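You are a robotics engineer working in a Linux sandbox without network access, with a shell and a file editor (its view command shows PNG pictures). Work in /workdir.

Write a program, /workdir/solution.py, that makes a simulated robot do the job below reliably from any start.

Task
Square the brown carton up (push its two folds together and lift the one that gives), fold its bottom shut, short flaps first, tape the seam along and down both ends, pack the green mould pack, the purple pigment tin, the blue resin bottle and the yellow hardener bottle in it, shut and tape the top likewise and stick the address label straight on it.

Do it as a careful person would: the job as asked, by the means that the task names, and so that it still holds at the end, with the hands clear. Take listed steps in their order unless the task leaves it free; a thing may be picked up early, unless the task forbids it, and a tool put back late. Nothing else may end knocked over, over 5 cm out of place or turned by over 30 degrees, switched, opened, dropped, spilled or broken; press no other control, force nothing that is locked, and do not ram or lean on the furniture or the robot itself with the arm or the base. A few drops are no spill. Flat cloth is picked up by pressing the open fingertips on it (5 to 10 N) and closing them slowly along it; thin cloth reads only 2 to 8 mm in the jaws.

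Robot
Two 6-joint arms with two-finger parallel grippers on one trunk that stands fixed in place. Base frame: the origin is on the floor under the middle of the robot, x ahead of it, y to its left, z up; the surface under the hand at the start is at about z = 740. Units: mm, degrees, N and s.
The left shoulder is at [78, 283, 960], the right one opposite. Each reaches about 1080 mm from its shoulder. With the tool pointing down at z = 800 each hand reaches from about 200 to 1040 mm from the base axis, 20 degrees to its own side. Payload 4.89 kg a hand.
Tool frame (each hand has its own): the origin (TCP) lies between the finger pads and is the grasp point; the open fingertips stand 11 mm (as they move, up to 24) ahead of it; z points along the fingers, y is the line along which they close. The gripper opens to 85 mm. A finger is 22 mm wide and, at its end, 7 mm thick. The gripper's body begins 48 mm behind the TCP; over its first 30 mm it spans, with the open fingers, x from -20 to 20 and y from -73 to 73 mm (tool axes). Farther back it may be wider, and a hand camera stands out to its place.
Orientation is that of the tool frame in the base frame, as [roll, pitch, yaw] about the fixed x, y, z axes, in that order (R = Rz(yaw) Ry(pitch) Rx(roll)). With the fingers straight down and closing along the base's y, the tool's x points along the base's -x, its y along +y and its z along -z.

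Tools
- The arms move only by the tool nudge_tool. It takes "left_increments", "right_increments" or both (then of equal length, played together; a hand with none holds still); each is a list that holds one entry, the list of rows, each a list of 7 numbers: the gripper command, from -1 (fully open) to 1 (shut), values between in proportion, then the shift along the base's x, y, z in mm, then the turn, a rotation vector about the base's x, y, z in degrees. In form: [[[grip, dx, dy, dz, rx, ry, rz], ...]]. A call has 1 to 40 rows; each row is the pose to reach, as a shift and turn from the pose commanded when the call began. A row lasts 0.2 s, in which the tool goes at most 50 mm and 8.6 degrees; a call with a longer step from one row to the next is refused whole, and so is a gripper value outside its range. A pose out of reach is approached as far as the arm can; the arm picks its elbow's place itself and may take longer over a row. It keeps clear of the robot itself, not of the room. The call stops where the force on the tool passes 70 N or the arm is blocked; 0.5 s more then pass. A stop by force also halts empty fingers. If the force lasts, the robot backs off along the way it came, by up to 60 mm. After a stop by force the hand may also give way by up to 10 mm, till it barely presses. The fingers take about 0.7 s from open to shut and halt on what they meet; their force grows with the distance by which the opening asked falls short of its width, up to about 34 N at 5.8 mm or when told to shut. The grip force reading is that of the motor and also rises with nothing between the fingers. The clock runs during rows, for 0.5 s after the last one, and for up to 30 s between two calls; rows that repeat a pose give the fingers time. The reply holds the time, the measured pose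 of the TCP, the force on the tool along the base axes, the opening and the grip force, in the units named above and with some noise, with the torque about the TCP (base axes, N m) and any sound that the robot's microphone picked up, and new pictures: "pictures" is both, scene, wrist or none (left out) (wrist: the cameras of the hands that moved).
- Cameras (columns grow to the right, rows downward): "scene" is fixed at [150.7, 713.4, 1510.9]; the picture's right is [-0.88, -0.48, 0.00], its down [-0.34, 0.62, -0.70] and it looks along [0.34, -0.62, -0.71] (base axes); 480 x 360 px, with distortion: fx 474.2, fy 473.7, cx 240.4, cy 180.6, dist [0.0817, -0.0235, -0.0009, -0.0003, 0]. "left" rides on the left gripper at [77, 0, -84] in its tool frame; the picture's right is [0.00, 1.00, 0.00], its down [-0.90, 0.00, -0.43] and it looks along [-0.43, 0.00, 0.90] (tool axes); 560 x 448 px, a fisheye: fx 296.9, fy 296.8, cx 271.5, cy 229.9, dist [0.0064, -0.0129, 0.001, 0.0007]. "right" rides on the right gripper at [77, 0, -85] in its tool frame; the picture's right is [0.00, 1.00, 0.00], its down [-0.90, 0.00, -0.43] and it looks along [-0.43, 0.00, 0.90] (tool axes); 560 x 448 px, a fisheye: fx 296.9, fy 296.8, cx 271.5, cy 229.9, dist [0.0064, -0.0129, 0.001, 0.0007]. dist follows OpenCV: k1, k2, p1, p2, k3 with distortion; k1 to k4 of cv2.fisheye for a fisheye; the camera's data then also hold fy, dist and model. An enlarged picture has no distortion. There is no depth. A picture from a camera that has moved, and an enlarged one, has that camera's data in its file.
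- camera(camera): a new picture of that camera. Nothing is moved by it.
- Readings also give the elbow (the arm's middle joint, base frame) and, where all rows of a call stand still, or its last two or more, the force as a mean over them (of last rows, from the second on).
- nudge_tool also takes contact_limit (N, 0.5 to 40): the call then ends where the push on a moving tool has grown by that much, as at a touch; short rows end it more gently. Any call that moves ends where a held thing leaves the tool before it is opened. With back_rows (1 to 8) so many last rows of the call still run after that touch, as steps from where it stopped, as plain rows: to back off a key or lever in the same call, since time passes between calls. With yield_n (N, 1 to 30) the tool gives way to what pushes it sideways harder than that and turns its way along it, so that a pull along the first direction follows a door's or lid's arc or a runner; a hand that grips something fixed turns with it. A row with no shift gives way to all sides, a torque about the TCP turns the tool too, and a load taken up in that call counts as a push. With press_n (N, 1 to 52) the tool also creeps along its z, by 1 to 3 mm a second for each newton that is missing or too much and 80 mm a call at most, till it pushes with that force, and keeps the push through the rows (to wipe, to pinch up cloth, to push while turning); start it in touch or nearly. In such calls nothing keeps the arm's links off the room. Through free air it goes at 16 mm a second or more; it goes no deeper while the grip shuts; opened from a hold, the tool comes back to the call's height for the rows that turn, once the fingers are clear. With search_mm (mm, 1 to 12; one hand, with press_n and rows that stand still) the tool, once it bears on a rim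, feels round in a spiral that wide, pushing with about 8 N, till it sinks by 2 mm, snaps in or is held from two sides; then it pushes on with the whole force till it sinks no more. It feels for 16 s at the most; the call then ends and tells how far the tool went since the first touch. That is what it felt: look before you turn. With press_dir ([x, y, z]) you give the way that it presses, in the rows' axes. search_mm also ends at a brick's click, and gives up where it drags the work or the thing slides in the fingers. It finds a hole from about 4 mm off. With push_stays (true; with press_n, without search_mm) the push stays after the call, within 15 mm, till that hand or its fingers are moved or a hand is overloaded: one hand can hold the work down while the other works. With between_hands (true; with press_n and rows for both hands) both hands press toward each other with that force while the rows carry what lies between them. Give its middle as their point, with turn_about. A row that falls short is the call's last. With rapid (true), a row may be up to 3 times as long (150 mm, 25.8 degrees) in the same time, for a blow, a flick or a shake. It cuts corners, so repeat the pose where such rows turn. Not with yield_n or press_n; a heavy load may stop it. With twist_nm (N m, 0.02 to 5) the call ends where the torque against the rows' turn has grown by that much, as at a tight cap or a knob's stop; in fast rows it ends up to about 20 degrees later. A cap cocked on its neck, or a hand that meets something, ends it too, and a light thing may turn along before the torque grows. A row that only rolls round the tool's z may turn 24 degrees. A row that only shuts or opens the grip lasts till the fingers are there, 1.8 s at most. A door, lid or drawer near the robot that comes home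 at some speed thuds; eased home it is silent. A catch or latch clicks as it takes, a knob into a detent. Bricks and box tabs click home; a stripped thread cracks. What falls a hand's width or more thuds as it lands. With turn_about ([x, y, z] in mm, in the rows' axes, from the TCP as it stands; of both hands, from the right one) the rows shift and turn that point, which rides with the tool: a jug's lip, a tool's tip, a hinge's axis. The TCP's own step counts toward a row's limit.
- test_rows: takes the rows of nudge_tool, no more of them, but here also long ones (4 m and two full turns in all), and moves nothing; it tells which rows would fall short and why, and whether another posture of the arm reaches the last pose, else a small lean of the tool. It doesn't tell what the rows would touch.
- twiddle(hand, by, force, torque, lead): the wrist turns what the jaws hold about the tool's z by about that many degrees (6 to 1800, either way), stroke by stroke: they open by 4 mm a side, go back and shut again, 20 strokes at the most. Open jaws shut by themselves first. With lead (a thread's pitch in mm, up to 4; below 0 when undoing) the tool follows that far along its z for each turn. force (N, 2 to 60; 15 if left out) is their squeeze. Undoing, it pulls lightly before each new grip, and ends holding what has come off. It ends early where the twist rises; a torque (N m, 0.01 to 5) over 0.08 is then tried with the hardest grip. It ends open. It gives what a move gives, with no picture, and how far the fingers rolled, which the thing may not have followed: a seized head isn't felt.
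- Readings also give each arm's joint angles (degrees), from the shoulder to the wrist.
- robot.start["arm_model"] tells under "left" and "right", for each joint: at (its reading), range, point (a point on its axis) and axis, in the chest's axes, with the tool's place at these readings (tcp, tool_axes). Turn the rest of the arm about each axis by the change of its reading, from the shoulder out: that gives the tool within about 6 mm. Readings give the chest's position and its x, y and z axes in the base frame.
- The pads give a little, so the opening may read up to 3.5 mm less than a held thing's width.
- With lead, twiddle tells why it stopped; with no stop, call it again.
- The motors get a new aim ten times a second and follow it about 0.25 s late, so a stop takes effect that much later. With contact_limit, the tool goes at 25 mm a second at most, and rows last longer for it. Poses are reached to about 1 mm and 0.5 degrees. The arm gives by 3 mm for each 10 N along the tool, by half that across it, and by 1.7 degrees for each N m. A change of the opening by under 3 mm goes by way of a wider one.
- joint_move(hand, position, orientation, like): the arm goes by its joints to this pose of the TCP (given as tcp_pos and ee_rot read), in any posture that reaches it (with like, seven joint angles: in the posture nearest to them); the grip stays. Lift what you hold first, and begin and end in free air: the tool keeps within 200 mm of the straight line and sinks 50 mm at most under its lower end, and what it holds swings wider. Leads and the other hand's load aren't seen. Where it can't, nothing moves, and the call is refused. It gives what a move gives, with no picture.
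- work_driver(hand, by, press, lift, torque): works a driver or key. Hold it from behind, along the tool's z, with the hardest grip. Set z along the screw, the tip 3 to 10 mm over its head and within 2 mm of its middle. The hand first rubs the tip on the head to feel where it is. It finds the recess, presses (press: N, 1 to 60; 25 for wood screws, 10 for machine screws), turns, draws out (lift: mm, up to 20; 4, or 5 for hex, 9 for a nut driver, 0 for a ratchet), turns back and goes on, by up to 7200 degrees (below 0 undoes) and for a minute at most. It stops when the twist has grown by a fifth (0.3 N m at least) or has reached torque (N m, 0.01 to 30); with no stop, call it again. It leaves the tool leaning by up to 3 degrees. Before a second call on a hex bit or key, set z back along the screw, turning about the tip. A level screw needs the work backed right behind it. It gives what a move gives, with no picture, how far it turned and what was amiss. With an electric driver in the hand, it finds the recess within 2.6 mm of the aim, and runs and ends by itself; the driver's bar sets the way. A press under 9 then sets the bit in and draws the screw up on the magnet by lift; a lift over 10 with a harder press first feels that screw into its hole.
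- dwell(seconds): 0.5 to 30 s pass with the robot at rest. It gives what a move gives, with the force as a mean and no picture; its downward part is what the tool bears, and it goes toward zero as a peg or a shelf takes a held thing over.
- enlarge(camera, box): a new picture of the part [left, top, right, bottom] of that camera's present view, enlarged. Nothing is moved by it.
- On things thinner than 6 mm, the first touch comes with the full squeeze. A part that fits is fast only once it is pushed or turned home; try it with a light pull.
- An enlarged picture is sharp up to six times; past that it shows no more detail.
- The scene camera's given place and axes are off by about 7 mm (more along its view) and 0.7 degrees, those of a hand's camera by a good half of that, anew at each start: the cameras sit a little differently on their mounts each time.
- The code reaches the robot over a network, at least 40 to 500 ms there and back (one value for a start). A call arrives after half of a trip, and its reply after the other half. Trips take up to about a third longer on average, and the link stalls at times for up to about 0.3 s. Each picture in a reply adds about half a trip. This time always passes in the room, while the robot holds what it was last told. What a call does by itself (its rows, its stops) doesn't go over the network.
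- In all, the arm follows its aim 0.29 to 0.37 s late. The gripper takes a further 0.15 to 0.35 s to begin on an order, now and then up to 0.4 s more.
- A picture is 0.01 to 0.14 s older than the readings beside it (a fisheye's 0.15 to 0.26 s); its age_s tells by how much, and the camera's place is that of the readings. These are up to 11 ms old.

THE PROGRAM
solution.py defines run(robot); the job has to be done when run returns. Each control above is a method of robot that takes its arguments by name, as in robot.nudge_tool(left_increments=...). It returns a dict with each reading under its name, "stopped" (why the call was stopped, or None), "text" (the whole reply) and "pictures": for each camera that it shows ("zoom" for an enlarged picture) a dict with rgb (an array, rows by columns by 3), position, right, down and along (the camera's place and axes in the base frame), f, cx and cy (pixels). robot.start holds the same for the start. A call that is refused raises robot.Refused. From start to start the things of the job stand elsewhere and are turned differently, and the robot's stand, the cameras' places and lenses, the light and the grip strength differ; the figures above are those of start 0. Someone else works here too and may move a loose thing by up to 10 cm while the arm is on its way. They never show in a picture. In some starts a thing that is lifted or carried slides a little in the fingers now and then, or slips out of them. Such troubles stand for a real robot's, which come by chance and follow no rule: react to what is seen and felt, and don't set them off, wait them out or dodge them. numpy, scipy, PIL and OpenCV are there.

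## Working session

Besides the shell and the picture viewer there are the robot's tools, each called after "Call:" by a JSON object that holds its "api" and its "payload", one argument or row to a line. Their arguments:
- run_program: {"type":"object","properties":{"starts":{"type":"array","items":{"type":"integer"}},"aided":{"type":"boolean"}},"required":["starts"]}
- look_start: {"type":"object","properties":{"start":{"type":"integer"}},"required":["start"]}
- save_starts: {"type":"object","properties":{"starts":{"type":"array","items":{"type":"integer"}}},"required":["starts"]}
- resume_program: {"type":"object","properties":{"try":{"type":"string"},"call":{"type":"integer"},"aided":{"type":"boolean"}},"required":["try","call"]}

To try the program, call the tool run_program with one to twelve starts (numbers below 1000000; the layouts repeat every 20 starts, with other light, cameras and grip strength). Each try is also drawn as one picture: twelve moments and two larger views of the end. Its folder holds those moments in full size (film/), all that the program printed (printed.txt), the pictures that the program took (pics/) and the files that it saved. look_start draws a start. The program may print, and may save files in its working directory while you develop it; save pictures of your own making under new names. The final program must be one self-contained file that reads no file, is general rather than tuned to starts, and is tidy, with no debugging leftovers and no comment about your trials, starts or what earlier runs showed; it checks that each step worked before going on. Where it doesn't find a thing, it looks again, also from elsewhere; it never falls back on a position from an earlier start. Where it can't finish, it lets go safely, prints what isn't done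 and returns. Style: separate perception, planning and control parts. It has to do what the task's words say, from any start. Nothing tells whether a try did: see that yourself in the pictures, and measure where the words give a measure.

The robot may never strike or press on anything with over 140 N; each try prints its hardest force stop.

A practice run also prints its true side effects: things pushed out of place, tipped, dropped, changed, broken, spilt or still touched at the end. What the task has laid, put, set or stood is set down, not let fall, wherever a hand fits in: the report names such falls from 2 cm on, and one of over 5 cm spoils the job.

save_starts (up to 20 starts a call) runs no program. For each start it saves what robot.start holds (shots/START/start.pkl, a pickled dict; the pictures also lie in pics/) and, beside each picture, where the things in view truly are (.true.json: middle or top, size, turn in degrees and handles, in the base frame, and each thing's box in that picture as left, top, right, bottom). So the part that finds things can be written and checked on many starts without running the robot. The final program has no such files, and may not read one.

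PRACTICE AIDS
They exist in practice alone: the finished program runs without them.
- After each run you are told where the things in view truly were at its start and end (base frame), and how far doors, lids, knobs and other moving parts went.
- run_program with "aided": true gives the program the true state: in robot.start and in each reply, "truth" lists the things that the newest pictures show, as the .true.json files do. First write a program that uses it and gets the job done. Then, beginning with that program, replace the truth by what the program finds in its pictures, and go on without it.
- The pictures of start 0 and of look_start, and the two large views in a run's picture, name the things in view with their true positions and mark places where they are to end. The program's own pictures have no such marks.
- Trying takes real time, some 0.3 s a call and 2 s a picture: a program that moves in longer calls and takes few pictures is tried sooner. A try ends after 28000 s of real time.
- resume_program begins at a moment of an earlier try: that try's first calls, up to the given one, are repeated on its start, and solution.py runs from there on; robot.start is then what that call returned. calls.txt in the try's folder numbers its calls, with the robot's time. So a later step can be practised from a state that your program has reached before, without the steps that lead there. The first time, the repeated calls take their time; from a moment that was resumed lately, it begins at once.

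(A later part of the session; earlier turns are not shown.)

```bash
cd /workdir; cat > solution.py <<'E'
import numpy as np, time, os
from scipy.spatial.transform import Rotation as Ro

def rot(rpy): return Ro.from_euler('xyz', rpy, degrees=True)
class B:
    def __init__(s, robot):
        s.r=robot; s.last=robot.start
    def pose(s,h): return np.array(s.last[h+'_tcp_pos']), rot(s.last[h+'_ee_rot'])
    def go(s,h,p,R,g=-1,pictures=None):
        p0,R0=s.pose(h); d=np.array(p)-p0; rv=(R*R0.inv()).as_rotvec(degrees=True)
        n=int(max(np.linalg.norm(d)/40,np.linalg.norm(rv)/7))+1
        rows=[[g,*(d*k/n),*(rv*k/n)] for k in range(1,n+1)]
        rows+= [rows[-1]]*2
        kw={h+'_increments':[[list(map(float,r)) for r in rows]]}
        if pictures: kw['pictures']=pictures
        s.last=s.r.nudge_tool(**kw); print(s.last['text']); return s.last
def run(robot):
    print(os.getcwd(), dir(robot))
    b=B(robot)
    D=rot([180,0,180])
    t=time.time()
    # leaflet
    b.go('left',[520,200,1100],Ro.from_euler('y',-25,degrees=True)*D,pictures='wrist')
    robot.enlarge(camera='left',box=[60,60,500,400])
    robot.enlarge(camera='left',box=[100,100,280,250])
    robot.enlarge(camera='left',box=[260,100,440,250])
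    robot.enlarge(camera='left',box=[100,220,280,370])
    robot.enlarge(camera='left',box=[260,220,440,370])
    b.go('left',[450,330,960],Ro.from_euler('y',25,degrees=True)*D,pictures='both')
    robot.enlarge(camera='left',box=[150,30,400,280])
    b.go('left',[380,110,1000],Ro.from_euler('y',25,degrees=True)*D,pictures='both')
    b.go('right',[560,-120,980],Ro.from_euler('y',25,degrees=True)*D,pictures='both')
    print(time.time()-t)
E
```

```text
(no output)
```

Call:
{"api": "run_program", "payload": {
  "starts": [0],
  "aided": true
}}

```text
start 0: the program ran to its end; ended at 10 s after 10 calls; force stops 0; side effects: none; picture: runs/003_start0/film.png
truly, at the start (base frame, mm): brown carton middle [426.0, 125.0, 742.0], turned -96.0 degrees; green mould pack middle [290.0, -169.0, 761.0], turned -87.0 degrees; brown carton inside top [381.0, 129.0, 808.0], turned -96.0 degrees; purple pigment tin middle [265.0, -101.0, 756.0], turned 173.0 degrees; blue resin bottle middle [419.0, -162.0, 780.0], turned -58.0 degrees; yellow hardener bottle middle [590.0, -5.0, 775.0], turned -137.0 degrees; address label middle [568.0, -120.0, 815.0], turned -90.0 degrees; label feeder middle [648.0, -119.0, 808.0], turned -90.0 degrees; red cottage roof middle [532.0, -288.0, 771.0], turned -90.0 degrees; carton leaflet middle [737.0, 196.0, 873.0], turned -88.0 degrees; upper cottage storey middle [435.0, -258.0, 767.0], turned -110.0 degrees; red tape gun middle [464.0, 329.0, 769.0], turned -2.0 degrees; brown carton right top flap middle [490.0, -42.0, 744.0], turned to -0.0 degrees (shut 90.0, open 0.0); brown carton back top flap middle [497.0, -12.0, 750.0], turned to 0.0 degrees (shut 90.0, open 0.0); lower cottage storey middle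 [357.0, -303.0, 763.0], turned -75.0 degrees; door lever middle [922.0, 611.0, 1021.0], turned to -0.0 degrees (shut 0.0, open 40.0)
truly, at the end (base frame, mm): brown carton middle [426.0, 125.0, 742.0], turned -96.0 degrees; green mould pack middle [290.0, -169.0, 761.0], turned -87.0 degrees; brown carton inside top [381.0, 129.0, 808.0], turned -96.0 degrees; purple pigment tin middle [265.0, -101.0, 756.0], turned 173.0 degrees; blue resin bottle middle [419.0, -162.0, 780.0], turned -58.0 degrees; yellow hardener bottle middle [590.0, -5.0, 775.0], turned -137.0 degrees; address label middle [568.0, -120.0, 815.0], turned -90.0 degrees; label feeder middle [648.0, -119.0, 808.0], turned -90.0 degrees; brown carton left bottom flap middle [349.0, 163.0, 748.0], turned to 0.0 degrees (shut 90.0, open 0.0); brown carton left wall middle [429.0, 155.0, 748.0], turned to 2.0 degrees (shut 90.0, open 0.0); brown carton front bottom flap middle [342.0, 133.0, 742.0], turned to 0.0 degrees (shut 90.0, open 0.0); brown carton back top flap middle [497.0, -12.0, 750.0], turned to 0.0 degrees (shut 90.0, open 0.0); brown carton back bottom flap middle [330.0, 4.0, 750.0], turned to 0.0 degrees (shut 90.0, open 0.0); brown carton back wall middle [413.0, -4.0, 750.0], turned to 178.0 degrees (shut 90.0, open 0.0); red cottage roof middle [532.0, -288.0, 771.0], turned -90.0 degrees; brown carton left top flap middle [508.0, 147.0, 748.0], turned to 0.0 degrees (shut 90.0, open 0.0)
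truly, parts that move: brown carton right top flap turns from 90 (shut) to 0 (open) degrees: -0 at the start, -0 to -0 on the way, -0 at the end; brown carton back top flap turns from 90 (shut) to 0 (open) degrees: 0 at the start, 0 to 0 on the way, 0 at the end; door lever turns from 0 (shut) to 40 (open) degrees: -0 at the start, -0 to -0 on the way, -0 at the end; brown carton left top flap turns from 90 (shut) to 0 (open) degrees: 0 at the start, 0 to 0 on the way, 0 at the end; brown carton left wall turns from 90 (shut) to 0 (open) degrees: 2 at the start, 2 to 2 on the way, 2 at the end; brown carton front top flap turns from 90 (shut) to 0 (open) degrees: 0 at the start, 0 to 0 on the way, 0 at the end; brown carton left bottom flap turns from 90 (shut) to 0 (open) degrees: 0 at the start, 0 to 0 on the way, 0 at the end; brown carton front bottom flap turns from 90 (shut) to 0 (open) degrees: 0 at the start, 0 to 0 on the way, 0 at the end
 0.0], [-0.0001, 0.0, 1.0]]
clock: 5.6
left_tcp_pos: [450.3, 329.9, 960.6]
left_ee_rot: [-179.9, -25.0, 180.0]
left_ft_force: [0.3, 0.6, 0.6]
left_mean force: [-0.03, 0.18, -0.36]
left_ft_torque: [0.0, 0.0, 0.01]
left_opening: 85.4
left_grasp_force: 0.1
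left_joint angles: [-5.2, 4.7, 0.0, 109.7, 89.4, 92.1, -4.7]
left_elbow: [94.4, 416.2, 1382.1]
right_tcp_pos: [574.6, -198.5, 1061.5]
right_ee_rot: [180.0, 0.0, 180.0]
right_ft_force: [0.5, -0.4, 0.0]
right_mean force: [-0.05, 0.05, -0.15]
right_ft_torque: [0.0, -0.01, 0.01]
right_opening: 85.3
right_grasp_force: 0.1
right_joint angles: [9.5, 8.1, 0.0, 93.3, 101.4, 90.0, 9.5]
right_elbow: [119.2, -403.7, 1382.5]
left joints allow a turn about the tool's z of: [170.0, -180.0]
chest position: [0.0, 0.1, 960.1]
chest axes: [[1.0, 0.0, -0.0001], [0.0, 1.0, 0.0], [0.0001, 0.0, 1.0]]
clock: 8.1
left_tcp_pos: [380.6, 110.3, 999.6]
left_ee_rot: [-180.0, -25.0, 180.0]
left_ft_force: [-0.7, 0.9, 0.3]
left_mean force: [-0.24, -0.8, 0.33]
left_ft_torque: [0.0, 0.01, -0.02]
left_opening: 85.4
left_grasp_force: 0.2
left_joint angles: [21.4, 5.8, 0.0, 102.6, 85.0, 81.1, 19.6]
left_elbow: [98.7, 397.6, 1380.5]
right_tcp_pos: [574.5, -198.6, 1061.5]
right_ee_rot: [180.0, 0.0, 180.0]
right_ft_force: [0.6, -0.6, -0.5]
right_mean force: [0.25, -0.17, -0.15]
right_ft_torque: [-0.02, 0.02, -0.01]
right_opening: 85.3
right_grasp_force: 0.1
right_joint angles: [9.5, 8.1, 0.0, 93.3, 101.4, 90.0, 9.5]
right_elbow: [119.2, -403.7, 1382.5]
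left joints allow a turn about the tool's z of: [190.0, -150.0]
chest position: [-0.1, 0.0, 960.1]
chest axes: [[1.0, 0.0, 0.0], [0.0, 1.0, 0.0001], [0.0, -0.0001, 1.0]]
clock: 10.1
left_tcp_pos: [380.6, 110.3, 999.6]
left_ee_rot: [-179.9, -25.0, 180.0]
left_ft_force: [-0.1, -0.4, -0.2]
left_mean force: [-0.35, 0.08, 0.08]
left_ft_torque: [0.0, 0.05, 0.02]
left_opening: 85.4
left_grasp_force: 0.1
left_joint angles: [21.4, 5.8, 0.0, 102.6, 85.0, 81.1, 19.6]
left_elbow: [98.7, 397.6, 1380.5]
right_tcp_pos: [560.2, -119.4, 980.3]
right_ee_rot: [-179.7, -24.9, 179.9]
right_ft_force: [0.5, 0.4, 0.0]
right_mean force: [0.14, 0.17, 0.04]
right_ft_torque: [-0.01, -0.01, 0.0]
right_opening: 85.3
right_grasp_force: 0.0
right_joint angles: [15.1, 26.5, 0.0, 78.3, 80.5, 83.9, 13.8]
right_elbow: [240.5, -360.8, 1343.3]
right joints allow a turn about the tool's z of: [160.0, -180.0]
chest position: [0.0, 0.2, 960.1]
chest axes: [[1.0, 0.0001, 0.0], [-0.0001, 1.0, -0.0001], [0.0, 0.0001, 1.0]]
29.798967599868774
```

```bash
cd /workdir/runs/003_start0; ls -R; head -3 printed.txt; cat calls.txt; cat pics/002*.json; python3 -c "
from PIL import Image;import glob
for f in sorted(glob.glob('pics/*.png')): print(f,Image.open(f).size)"
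```

```text
.:
calls.txt
film
film.png
pics
printed.txt
solution.py

./film:
00_0s.png
01_0s.png
02_6s.png
03_6s.png
04_6s.png
05_8s.png
06_8s.png
07_10s.png
08_10s.png
09_10s.png
10_10s.png
11_10s.png

./pics:
000_left.json
000_left.png
000_right.json
000_right.png
000_scene.json
000_scene.png
001_left.json
001_left.png
002_zoom.json
002_zoom.png
003_zoom.json
003_zoom.png
004_zoom.json
004_zoom.png
005_zoom.json
005_zoom.png
006_zoom.json
006_zoom.png
007_left.json
007_left.png
007_scene.json
007_scene.png
008_zoom.json
008_zoom.png
009_left.json
009_left.png
009_scene.json
009_scene.png
010_right.json
010_right.png
010_scene.json
010_scene.png
/workdir/runs/003_start0 ['Refused', '__class__', '__delattr__', '__dict__', '__dir__', '__doc__', '__eq__', '__firstlineno__', '__format__', '__ge__', '__getattr__', '__getattribute__', '__getstate__', '__gt__', '__hash__', '__init__', '__init_subclass__', '__le__', '__lt__', '__module__', '__ne__', '__new__', '__reduce__', '__reduce_ex__', '__repr__', '__setattr__', '__sizeof__', '__static_attributes__', '__str__', '__subclasshook__', '__weakref__', '_answer', '_n', 'start']
clock: 2.1
left_tcp_pos: [519.5, 199.9, 1099.5]
1 2.1 s nudge_tool
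2 2.2 s enlarge
3 2.4 s enlarge
4 2.5 s enlarge
5 2.7 s enlarge
6 2.9 s enlarge
7 5.6 s nudge_tool
8 5.8 s enlarge
9 8.1 s nudge_tool
10 10.1 s nudge_tool
{"position": [413.9, 200.8, 1141.7], "right": [-0.0019, 1.0, 0.0007], "down": [0.6381, 0.0006, 0.77], "along": [0.77, 0.002, -0.638], "f": 258.1, "cx": 262.1, "cy": 279.6, "age_s": 0.212}pics/000_left.png (560, 448)
pics/000_right.png (560, 448)
pics/000_scene.png (480, 360)
pics/001_left.png (560, 448)
pics/002_zoom.png (560, 560)
pics/003_zoom.png (560, 560)
pics/004_zoom.png (560, 560)
pics/005_zoom.png (560, 560)
pics/006_zoom.png (560, 560)
pics/007_left.png (560, 448)
pics/007_scene.png (480, 360)
pics/008_zoom.png (560, 560)
pics/009_left.png (560, 448)
pics/009_scene.png (480, 360)
pics/010_right.png (560, 448)
pics/010_scene.png (480, 360)
```

View /workdir/runs/003_start0/film.png

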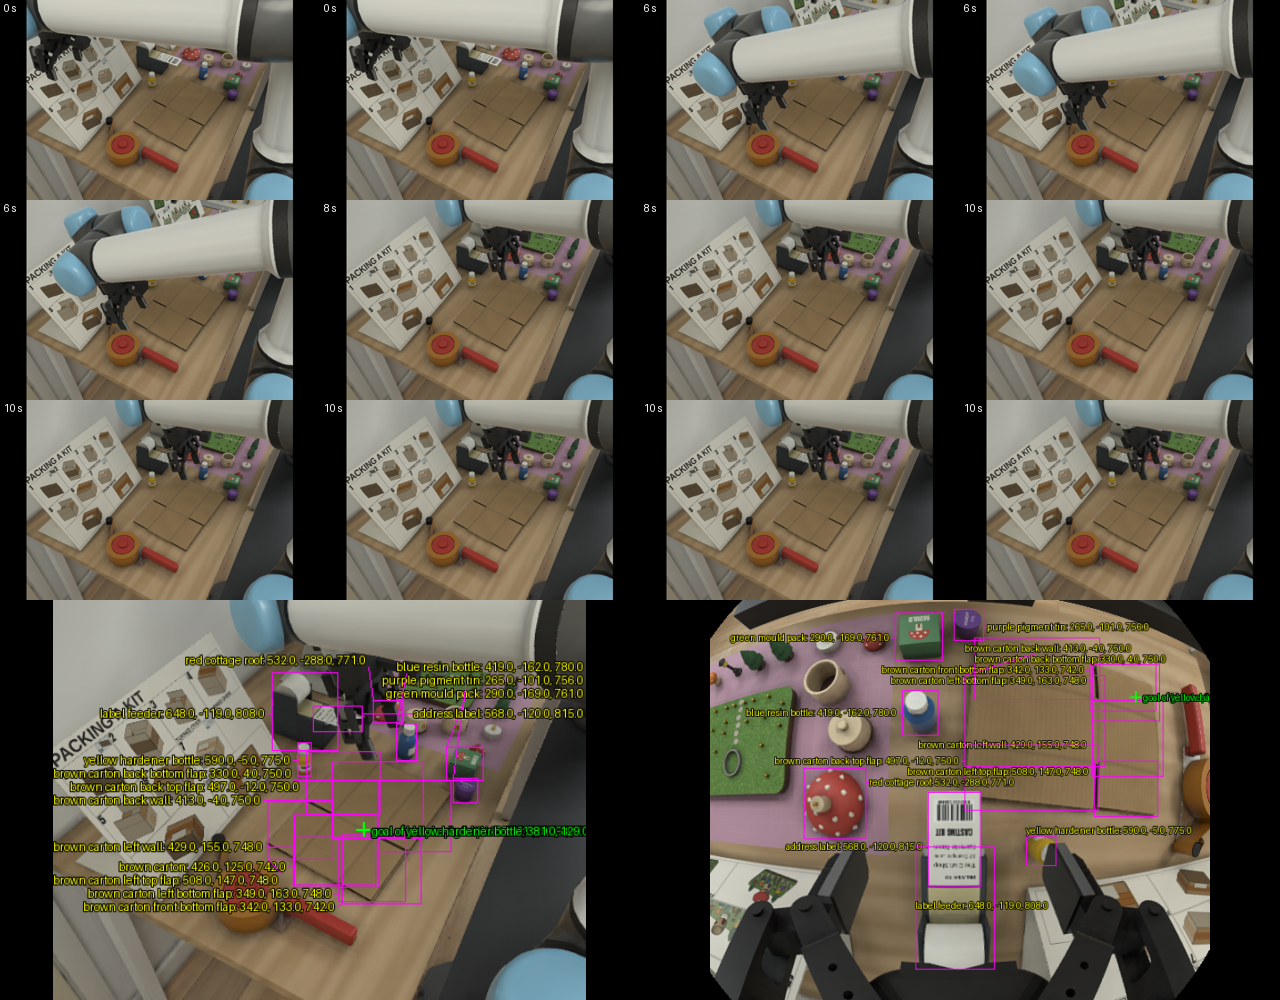

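```bash
cd /workdir; cat > m.py <<'E'
import sys
from PIL import Image, ImageDraw
# usage: m.py out cols scale files...
out,cols,sc=sys.argv[1],int(sys.argv[2]),float(sys.argv[3])
ims=[(f,Image.open(f).convert('RGB')) for f in sys.argv[4:]]
ims=[(f,i.resize((int(i.width*sc),int(i.height*sc)),Image.LANCZOS)) for f,i in ims]
w=max(i.width for f,i in ims);h=max(i.height for f,i in ims)
W=Image.new('RGB',(w*cols,h*((len(ims)+cols-1)//cols)))
d=ImageDraw.Draw(W)
for k,(f,i) in enumerate(ims):
    W.paste(i,(w*(k%cols),h*(k//cols))); d.text((w*(k%cols)+3,h*(k//cols)+3),f.split('/')[-1],fill=(255,255,0))
W.save(out)
E
python3 -c "
from PIL import Image
for k in range(2,7): Image.open(f'runs/003_start0/pics/00{k}_zoom.png').rotate(180).save(f'v/z{k}.png')"
python3 m.py v/a.png 3 1 v/z6.png v/z5.png v/z2.png v/z4.png v/z3.png;  python3 m.py v/b.png 2 1.3 runs/003_start0/pics/{007_left,008_zoom,009_left,010_right}.png
```

```text
(no output)
```

View /workdir/v/a.png

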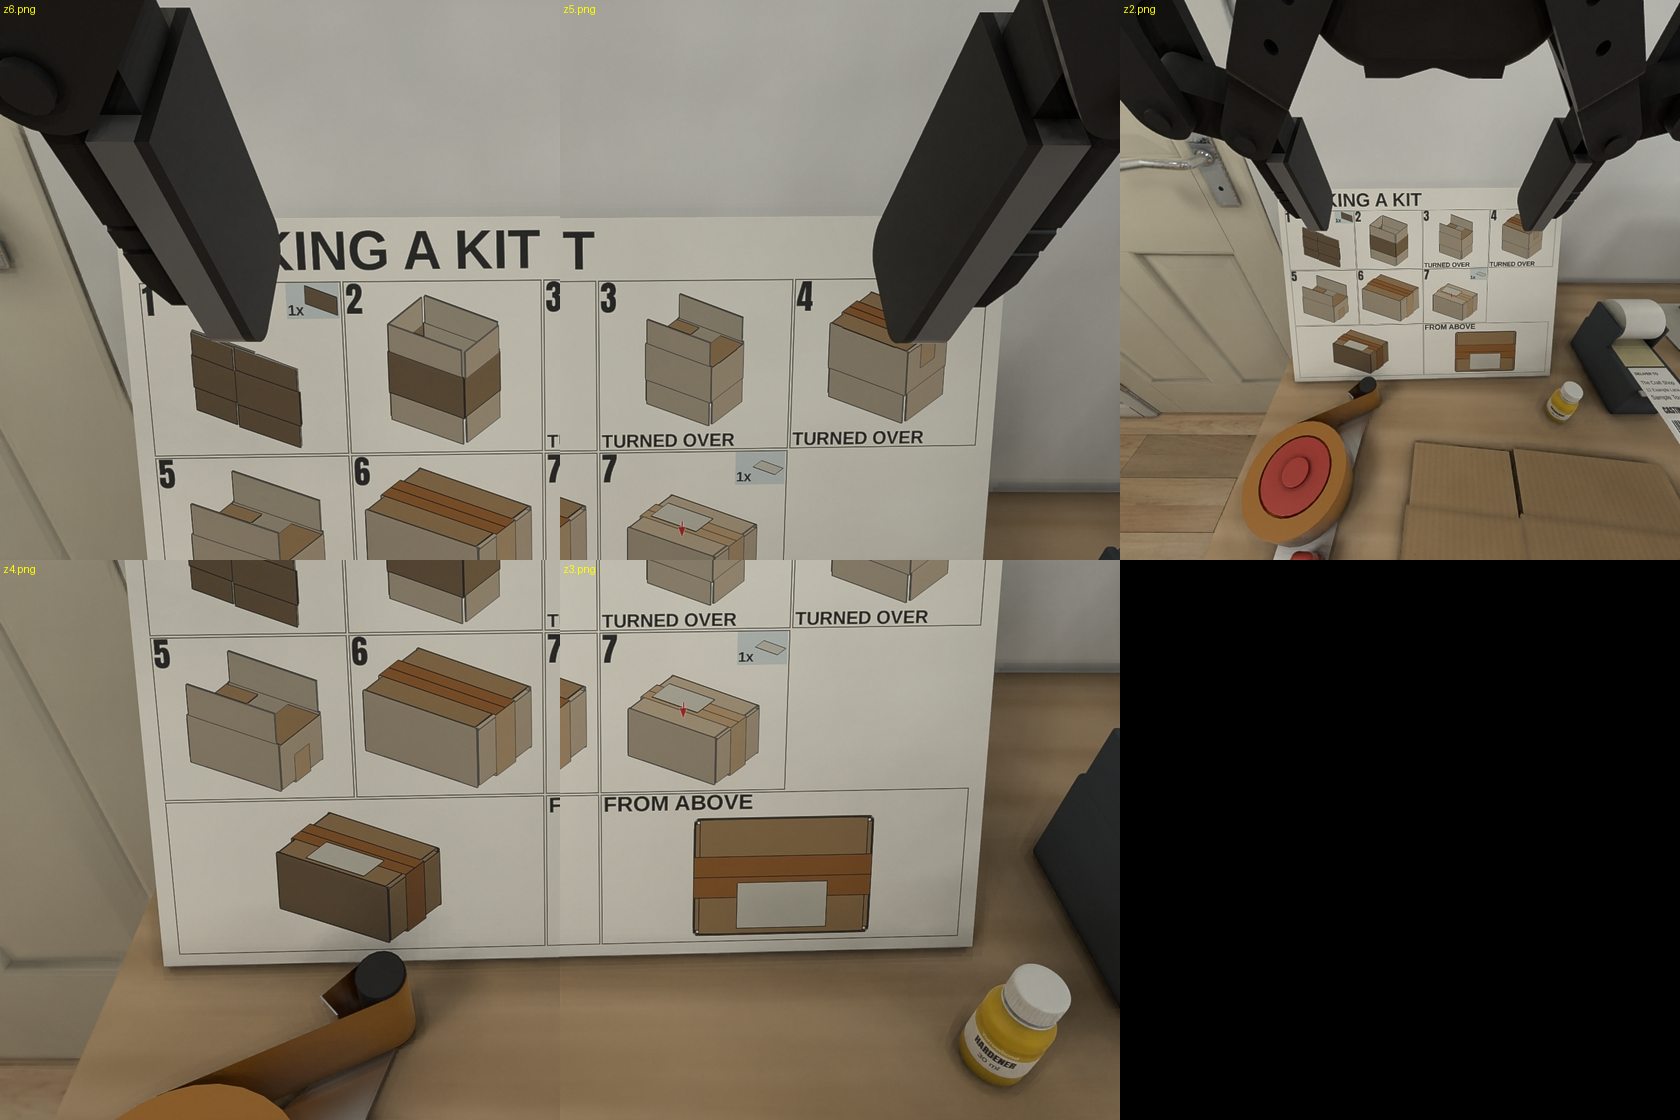

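View /workdir/v/b.png

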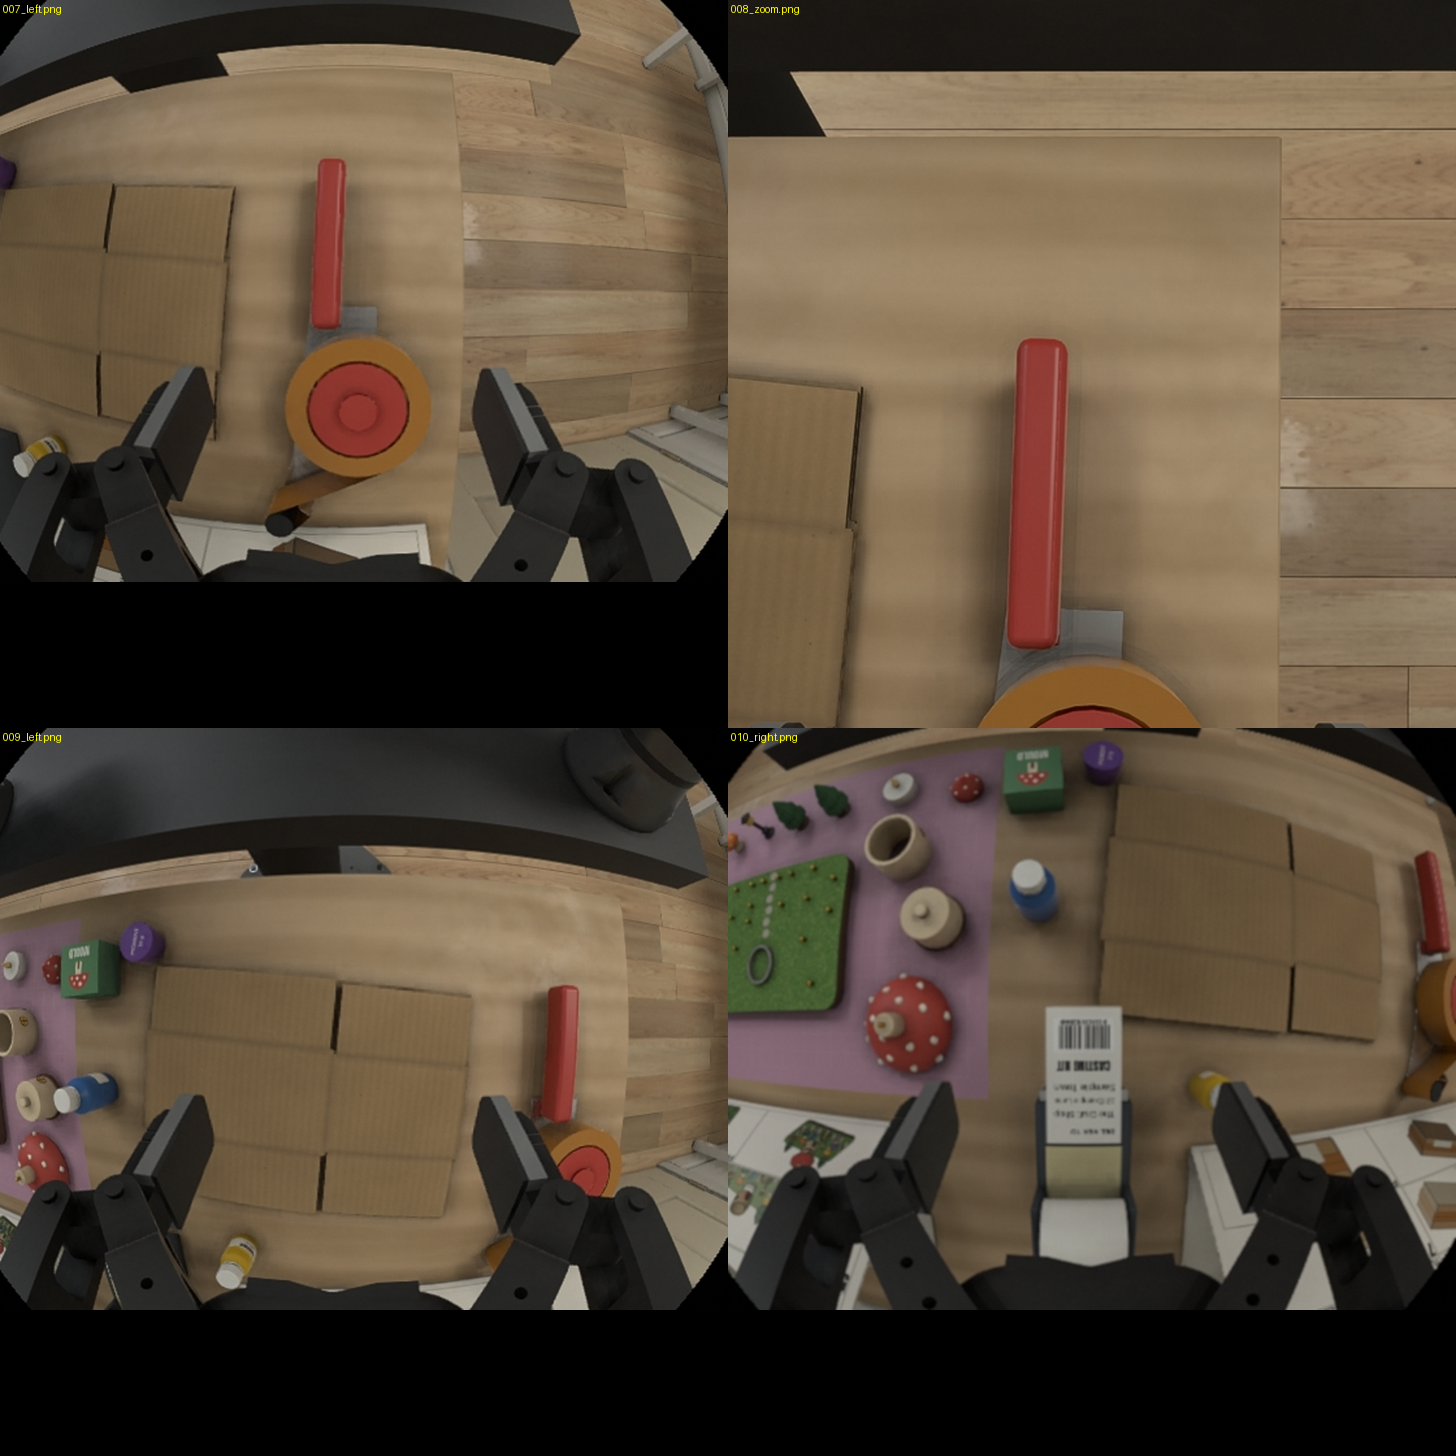

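```bash
cd /workdir; cat > lib0.py <<'E'
import numpy as np, time, os, json, cv2
from scipy.spatial.transform import Rotation as Ro
def rot(rpy): return Ro.from_euler('xyz', rpy, degrees=True)
def Rx(a): return Ro.from_euler('x',a,degrees=True)
def Ry(a): return Ro.from_euler('y',a,degrees=True)
def Rz(a): return Ro.from_euler('z',a,degrees=True)
D=rot([180,0,180])
class B:
    def __init__(s, robot):
        s.r=robot; s.last=robot.start
    def pose(s,h): return np.array(s.last[h+'_tcp_pos']), rot(s.last[h+'_ee_rot'])
    def go(s,h,p,R,g=-1,pictures=None):
        p0,R0=s.pose(h); d=np.array(p)-p0; rv=(R*R0.inv()).as_rotvec(degrees=True)
        n=int(max(np.linalg.norm(d)/40,np.linalg.norm(rv)/7))+1
        rows=[[g,*(d*k/n),*(rv*k/n)] for k in range(1,n+1)]
        rows+= [rows[-1]]*2
        kw={h+'_increments':[[list(map(float,r)) for r in rows]]}
        if pictures: kw['pictures']=pictures
        s.last=s.r.nudge_tool(**kw); print(s.last['stopped'],s.last[h+'_tcp_pos'],s.last[h+'_ee_rot'],s.last[h+'_joint angles']); return s.last
    def zoom(s,h,P,half):
        c=s.last['pictures'][h]
        d=np.array(P)-c['position']; x,y,z=d@c['right'],d@c['down'],d@c['along']
        r=np.hypot(x,y); th=np.arctan2(r,z); u=c['cx']+c['f']*th*x/r; v=c['cy']+c['f']*th*y/r
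        return s.r.enlarge(camera=h,box=[int(max(0,u-half)),int(max(0,v-half)),int(min(560,u+half)),int(min(448,v+half))])
E
cat > solution.py <<'E'
import sys; sys.path.insert(0,'/workdir')
from lib0 import *
def run(robot):
    b=B(robot)
    b.go('left',[500,330,1100],D)
    b.go('left',[540,320,920],Ry(0)*D,pictures='wrist')
    b.zoom('left',[590,310,770],60)
    b.go('left',[480,320,900],Ry(0)*D,pictures='wrist')
    b.zoom('left',[500,320,770],130)
    b.go('left',[480,320,1000],D)
    b.go('left',[590,330,1060],Rz(-90)*D,pictures='wrist')
    b.zoom('left',[590,310,770],30)
    b.go('left',[530,420,880],Rz(-90)*Ry(-10)*D,pictures='wrist')
    b.zoom('left',[590,310,770],50)
    b.go('left',[530,420,1000],Rz(-90)*Ry(-10)*D)
    b.go('left',[500,200,1000],Rz(45)*D)
    b.go('left',[510,200,880],Rz(70)*Ry(-10)*D,pictures='wrist')
    b.zoom('left',[590,310,770],50)
    b.go('left',[450,300,1050],D)
    b.go('right',[480,-120,1000],D)
    b.go('right',[470,-120,900],Ry(-30)*D,pictures='wrist')
    b.zoom('right',[570,-120,815],80)
    b.go('right',[470,-120,1000],D)
    b.go('right',[540,-200,920],Rz(70)*Ry(-25)*D,pictures='wrist')
    b.zoom('right',[600,-120,800],100)
    b.zoom('right',[410,-90,745],80)
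    b.go('right',[470,-200,1050],D)
E
```

```text
(no output)
```

Call:
{"api": "run_program", "payload": {
  "starts": [0]
}}

```text
start 0: the program ran to its end; ended at 40 s after 23 calls; force stops 0; side effects: none; picture: runs/004_start0/film.png
truly, at the start (base frame, mm): brown carton middle [426.0, 125.0, 742.0], turned -96.0 degrees; green mould pack middle [290.0, -169.0, 761.0], turned -87.0 degrees; brown carton inside top [381.0, 129.0, 808.0], turned -96.0 degrees; purple pigment tin middle [265.0, -101.0, 756.0], turned 173.0 degrees; blue resin bottle middle [419.0, -162.0, 780.0], turned -58.0 degrees; yellow hardener bottle middle [590.0, -5.0, 775.0], turned -137.0 degrees; address label middle [568.0, -120.0, 815.0], turned -90.0 degrees; label feeder middle [648.0, -119.0, 808.0], turned -90.0 degrees; red cottage roof middle [532.0, -288.0, 771.0], turned -90.0 degrees; carton leaflet middle [737.0, 196.0, 873.0], turned -88.0 degrees; upper cottage storey middle [435.0, -258.0, 767.0], turned -110.0 degrees; red tape gun middle [464.0, 329.0, 769.0], turned -2.0 degrees; brown carton right top flap middle [490.0, -42.0, 744.0], turned to -0.0 degrees (shut 90.0, open 0.0); brown carton back top flap middle [497.0, -12.0, 750.0], turned to 0.0 degrees (shut 90.0, open 0.0); lower cottage storey middle [357.0, -303.0, 763.0], turned -75.0 degrees; door lever middle [922.0, 611.0, 1021.0], turned to -0.0 degrees (shut 0.0, open 40.0)
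truly, at the end (base frame, mm): brown carton middle [426.0, 125.0, 742.0], turned -96.0 degrees; green mould pack middle [290.0, -169.0, 761.0], turned -87.0 degrees; brown carton inside top [381.0, 129.0, 808.0], turned -96.0 degrees; purple pigment tin middle [265.0, -101.0, 756.0], turned 173.0 degrees; blue resin bottle middle [419.0, -162.0, 780.0], turned -58.0 degrees; yellow hardener bottle middle [590.0, -5.0, 775.0], turned -137.0 degrees; address label middle [568.0, -120.0, 815.0], turned -90.0 degrees; red tape gun middle [464.0, 329.0, 769.0], turned -2.0 degrees; upper cottage storey middle [435.0, -258.0, 767.0], turned -110.0 degrees; red cottage roof middle [532.0, -288.0, 771.0], turned -90.0 degrees; lower cottage storey middle [357.0, -303.0, 763.0], turned -75.0 degrees; label feeder middle [648.0, -119.0, 808.0], turned -90.0 degrees; brown carton left wall middle [429.0, 155.0, 748.0], turned to 2.0 degrees (shut 90.0, open 0.0); brown carton left top flap middle [508.0, 147.0, 748.0], turned to 0.0 degrees (shut 90.0, open 0.0); brown carton right top flap middle [490.0, -42.0, 744.0], turned to -0.0 degrees (shut 90.0, open 0.0); brown carton left bottom flap middle [349.0, 163.0, 748.0], turned to 0.0 degrees (shut 90.0, open 0.0)
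truly, parts that move: brown carton right top flap turns from 90 (shut) to 0 (open) degrees: -0 at the start, -0 to -0 on the way, -0 at the end; brown carton back top flap turns from 90 (shut) to 0 (open) degrees: 0 at the start, 0 to 0 on the way, 0 at the end; door lever turns from 0 (shut) to 40 (open) degrees: -0 at the start, -0 to -0 on the way, -0 at the end; brown carton right wall turns from 90 (shut) to 0 (open) degrees: 2 at the start, 2 to 2 on the way, 2 at the end; brown carton left top flap turns from 90 (shut) to 0 (open) degrees: 0 at the start, 0 to 0 on the way, 0 at the end; brown carton left wall turns from 90 (shut) to 0 (open) degrees: 2 at the start, 2 to 2 on the way, 2 at the end; brown carton front top flap turns from 90 (shut) to 0 (open) degrees: 0 at the start, 0 to 0 on the way, 0 at the end; brown carton left bottom flap turns from 90 (shut) to 0 (open) degrees: 0 at the start, 0 to 0 on the way, 0 at the end
None [499.9, 330.2, 1099.4] [180.0, 0.0, -180.0] [-5.8, -8.3, 0.0, 104.1, 95.7, 90.0, -5.8]
None [539.1, 320.2, 920.1] [180.0, 0.0, -180.0] [-4.1, 6.3, 0.0, 117.9, 124.2, 90.0, -4.1]
None [481.2, 319.7, 900.2] [180.0, 0.0, -180.0] [-4.7, 0.5, 0.0, 127.7, 128.3, 90.0, -4.7]
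None [479.8, 320.7, 1000.3] [180.0, 0.0, -180.0] [-4.8, -7.7, 0.0, 118.4, 110.8, 90.0, -4.8]
None [589.8, 329.6, 1059.5] [-179.8, 0.0, 90.2] [-4.7, 5.1, 0.0, 96.9, 101.7, 90.0, -94.6]
None [529.1, 419.0, 879.4] [179.8, 10.1, 89.9] [-21.6, 7.5, 0.0, 123.6, 127.5, 80.6, -112.0]
None [530.9, 421.5, 1000.6] [179.8, 10.1, 89.9] [-21.8, -1.8, 0.0, 112.7, 107.3, 80.6, -112.1]
None [500.3, 198.8, 1000.0] [-179.7, -0.1, -135.2] [10.8, 1.1, 0.0, 110.4, 111.7, 89.8, 55.6]
None [509.9, 200.3, 880.2] [179.9, 9.8, -109.8] [15.4, 12.7, 0.0, 118.3, 131.7, 99.8, 85.4]
None [449.7, 300.4, 1050.9] [-179.9, 0.2, -179.9] [-2.2, -13.5, 0.0, 115.4, 102.1, 89.9, -2.1]
None [479.8, -120.3, 1000.3] [180.0, 0.0, 180.0] [20.5, 4.4, 0.0, 106.8, 111.2, 90.0, 20.5]
None [469.6, -119.4, 898.6] [-179.8, 30.0, -179.9] [27.5, 10.0, 0.0, 133.7, 170.7, 103.5, 24.2]
None [470.2, -120.4, 1001.0] [-180.0, 0.1, -179.9] [20.9, 3.2, 0.0, 107.9, 111.3, 90.1, 20.8]
None [541.0, -199.7, 919.9] [179.7, 24.7, -110.3] [-1.1, 6.6, 0.0, 124.3, 139.3, 66.7, -69.1]
None [469.9, -200.2, 1050.4] [-179.9, 0.2, -179.9] [11.5, -4.9, 0.0, 108.4, 103.7, 90.1, 11.5]
```

```bash
cd /workdir; ls runs/004_start0/pics/*.png; python3 m.py v/a.png 3 1 $(ls runs/004_start0/pics/*zoom.png)
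```

```text
runs/004_start0/pics/000_left.png
runs/004_start0/pics/000_right.png
runs/004_start0/pics/000_scene.png
runs/004_start0/pics/002_left.png
runs/004_start0/pics/003_zoom.png
runs/004_start0/pics/004_left.png
runs/004_start0/pics/006_zoom.png
runs/004_start0/pics/008_left.png
runs/004_start0/pics/010_zoom.png
runs/004_start0/pics/011_left.png
runs/004_start0/pics/012_zoom.png
runs/004_start0/pics/016_left.png
runs/004_start0/pics/017_zoom.png
runs/004_start0/pics/021_right.png
runs/004_start0/pics/022_zoom.png
runs/004_start0/pics/025_right.png
runs/004_start0/pics/026_zoom.png
runs/004_start0/pics/027_zoom.png
```

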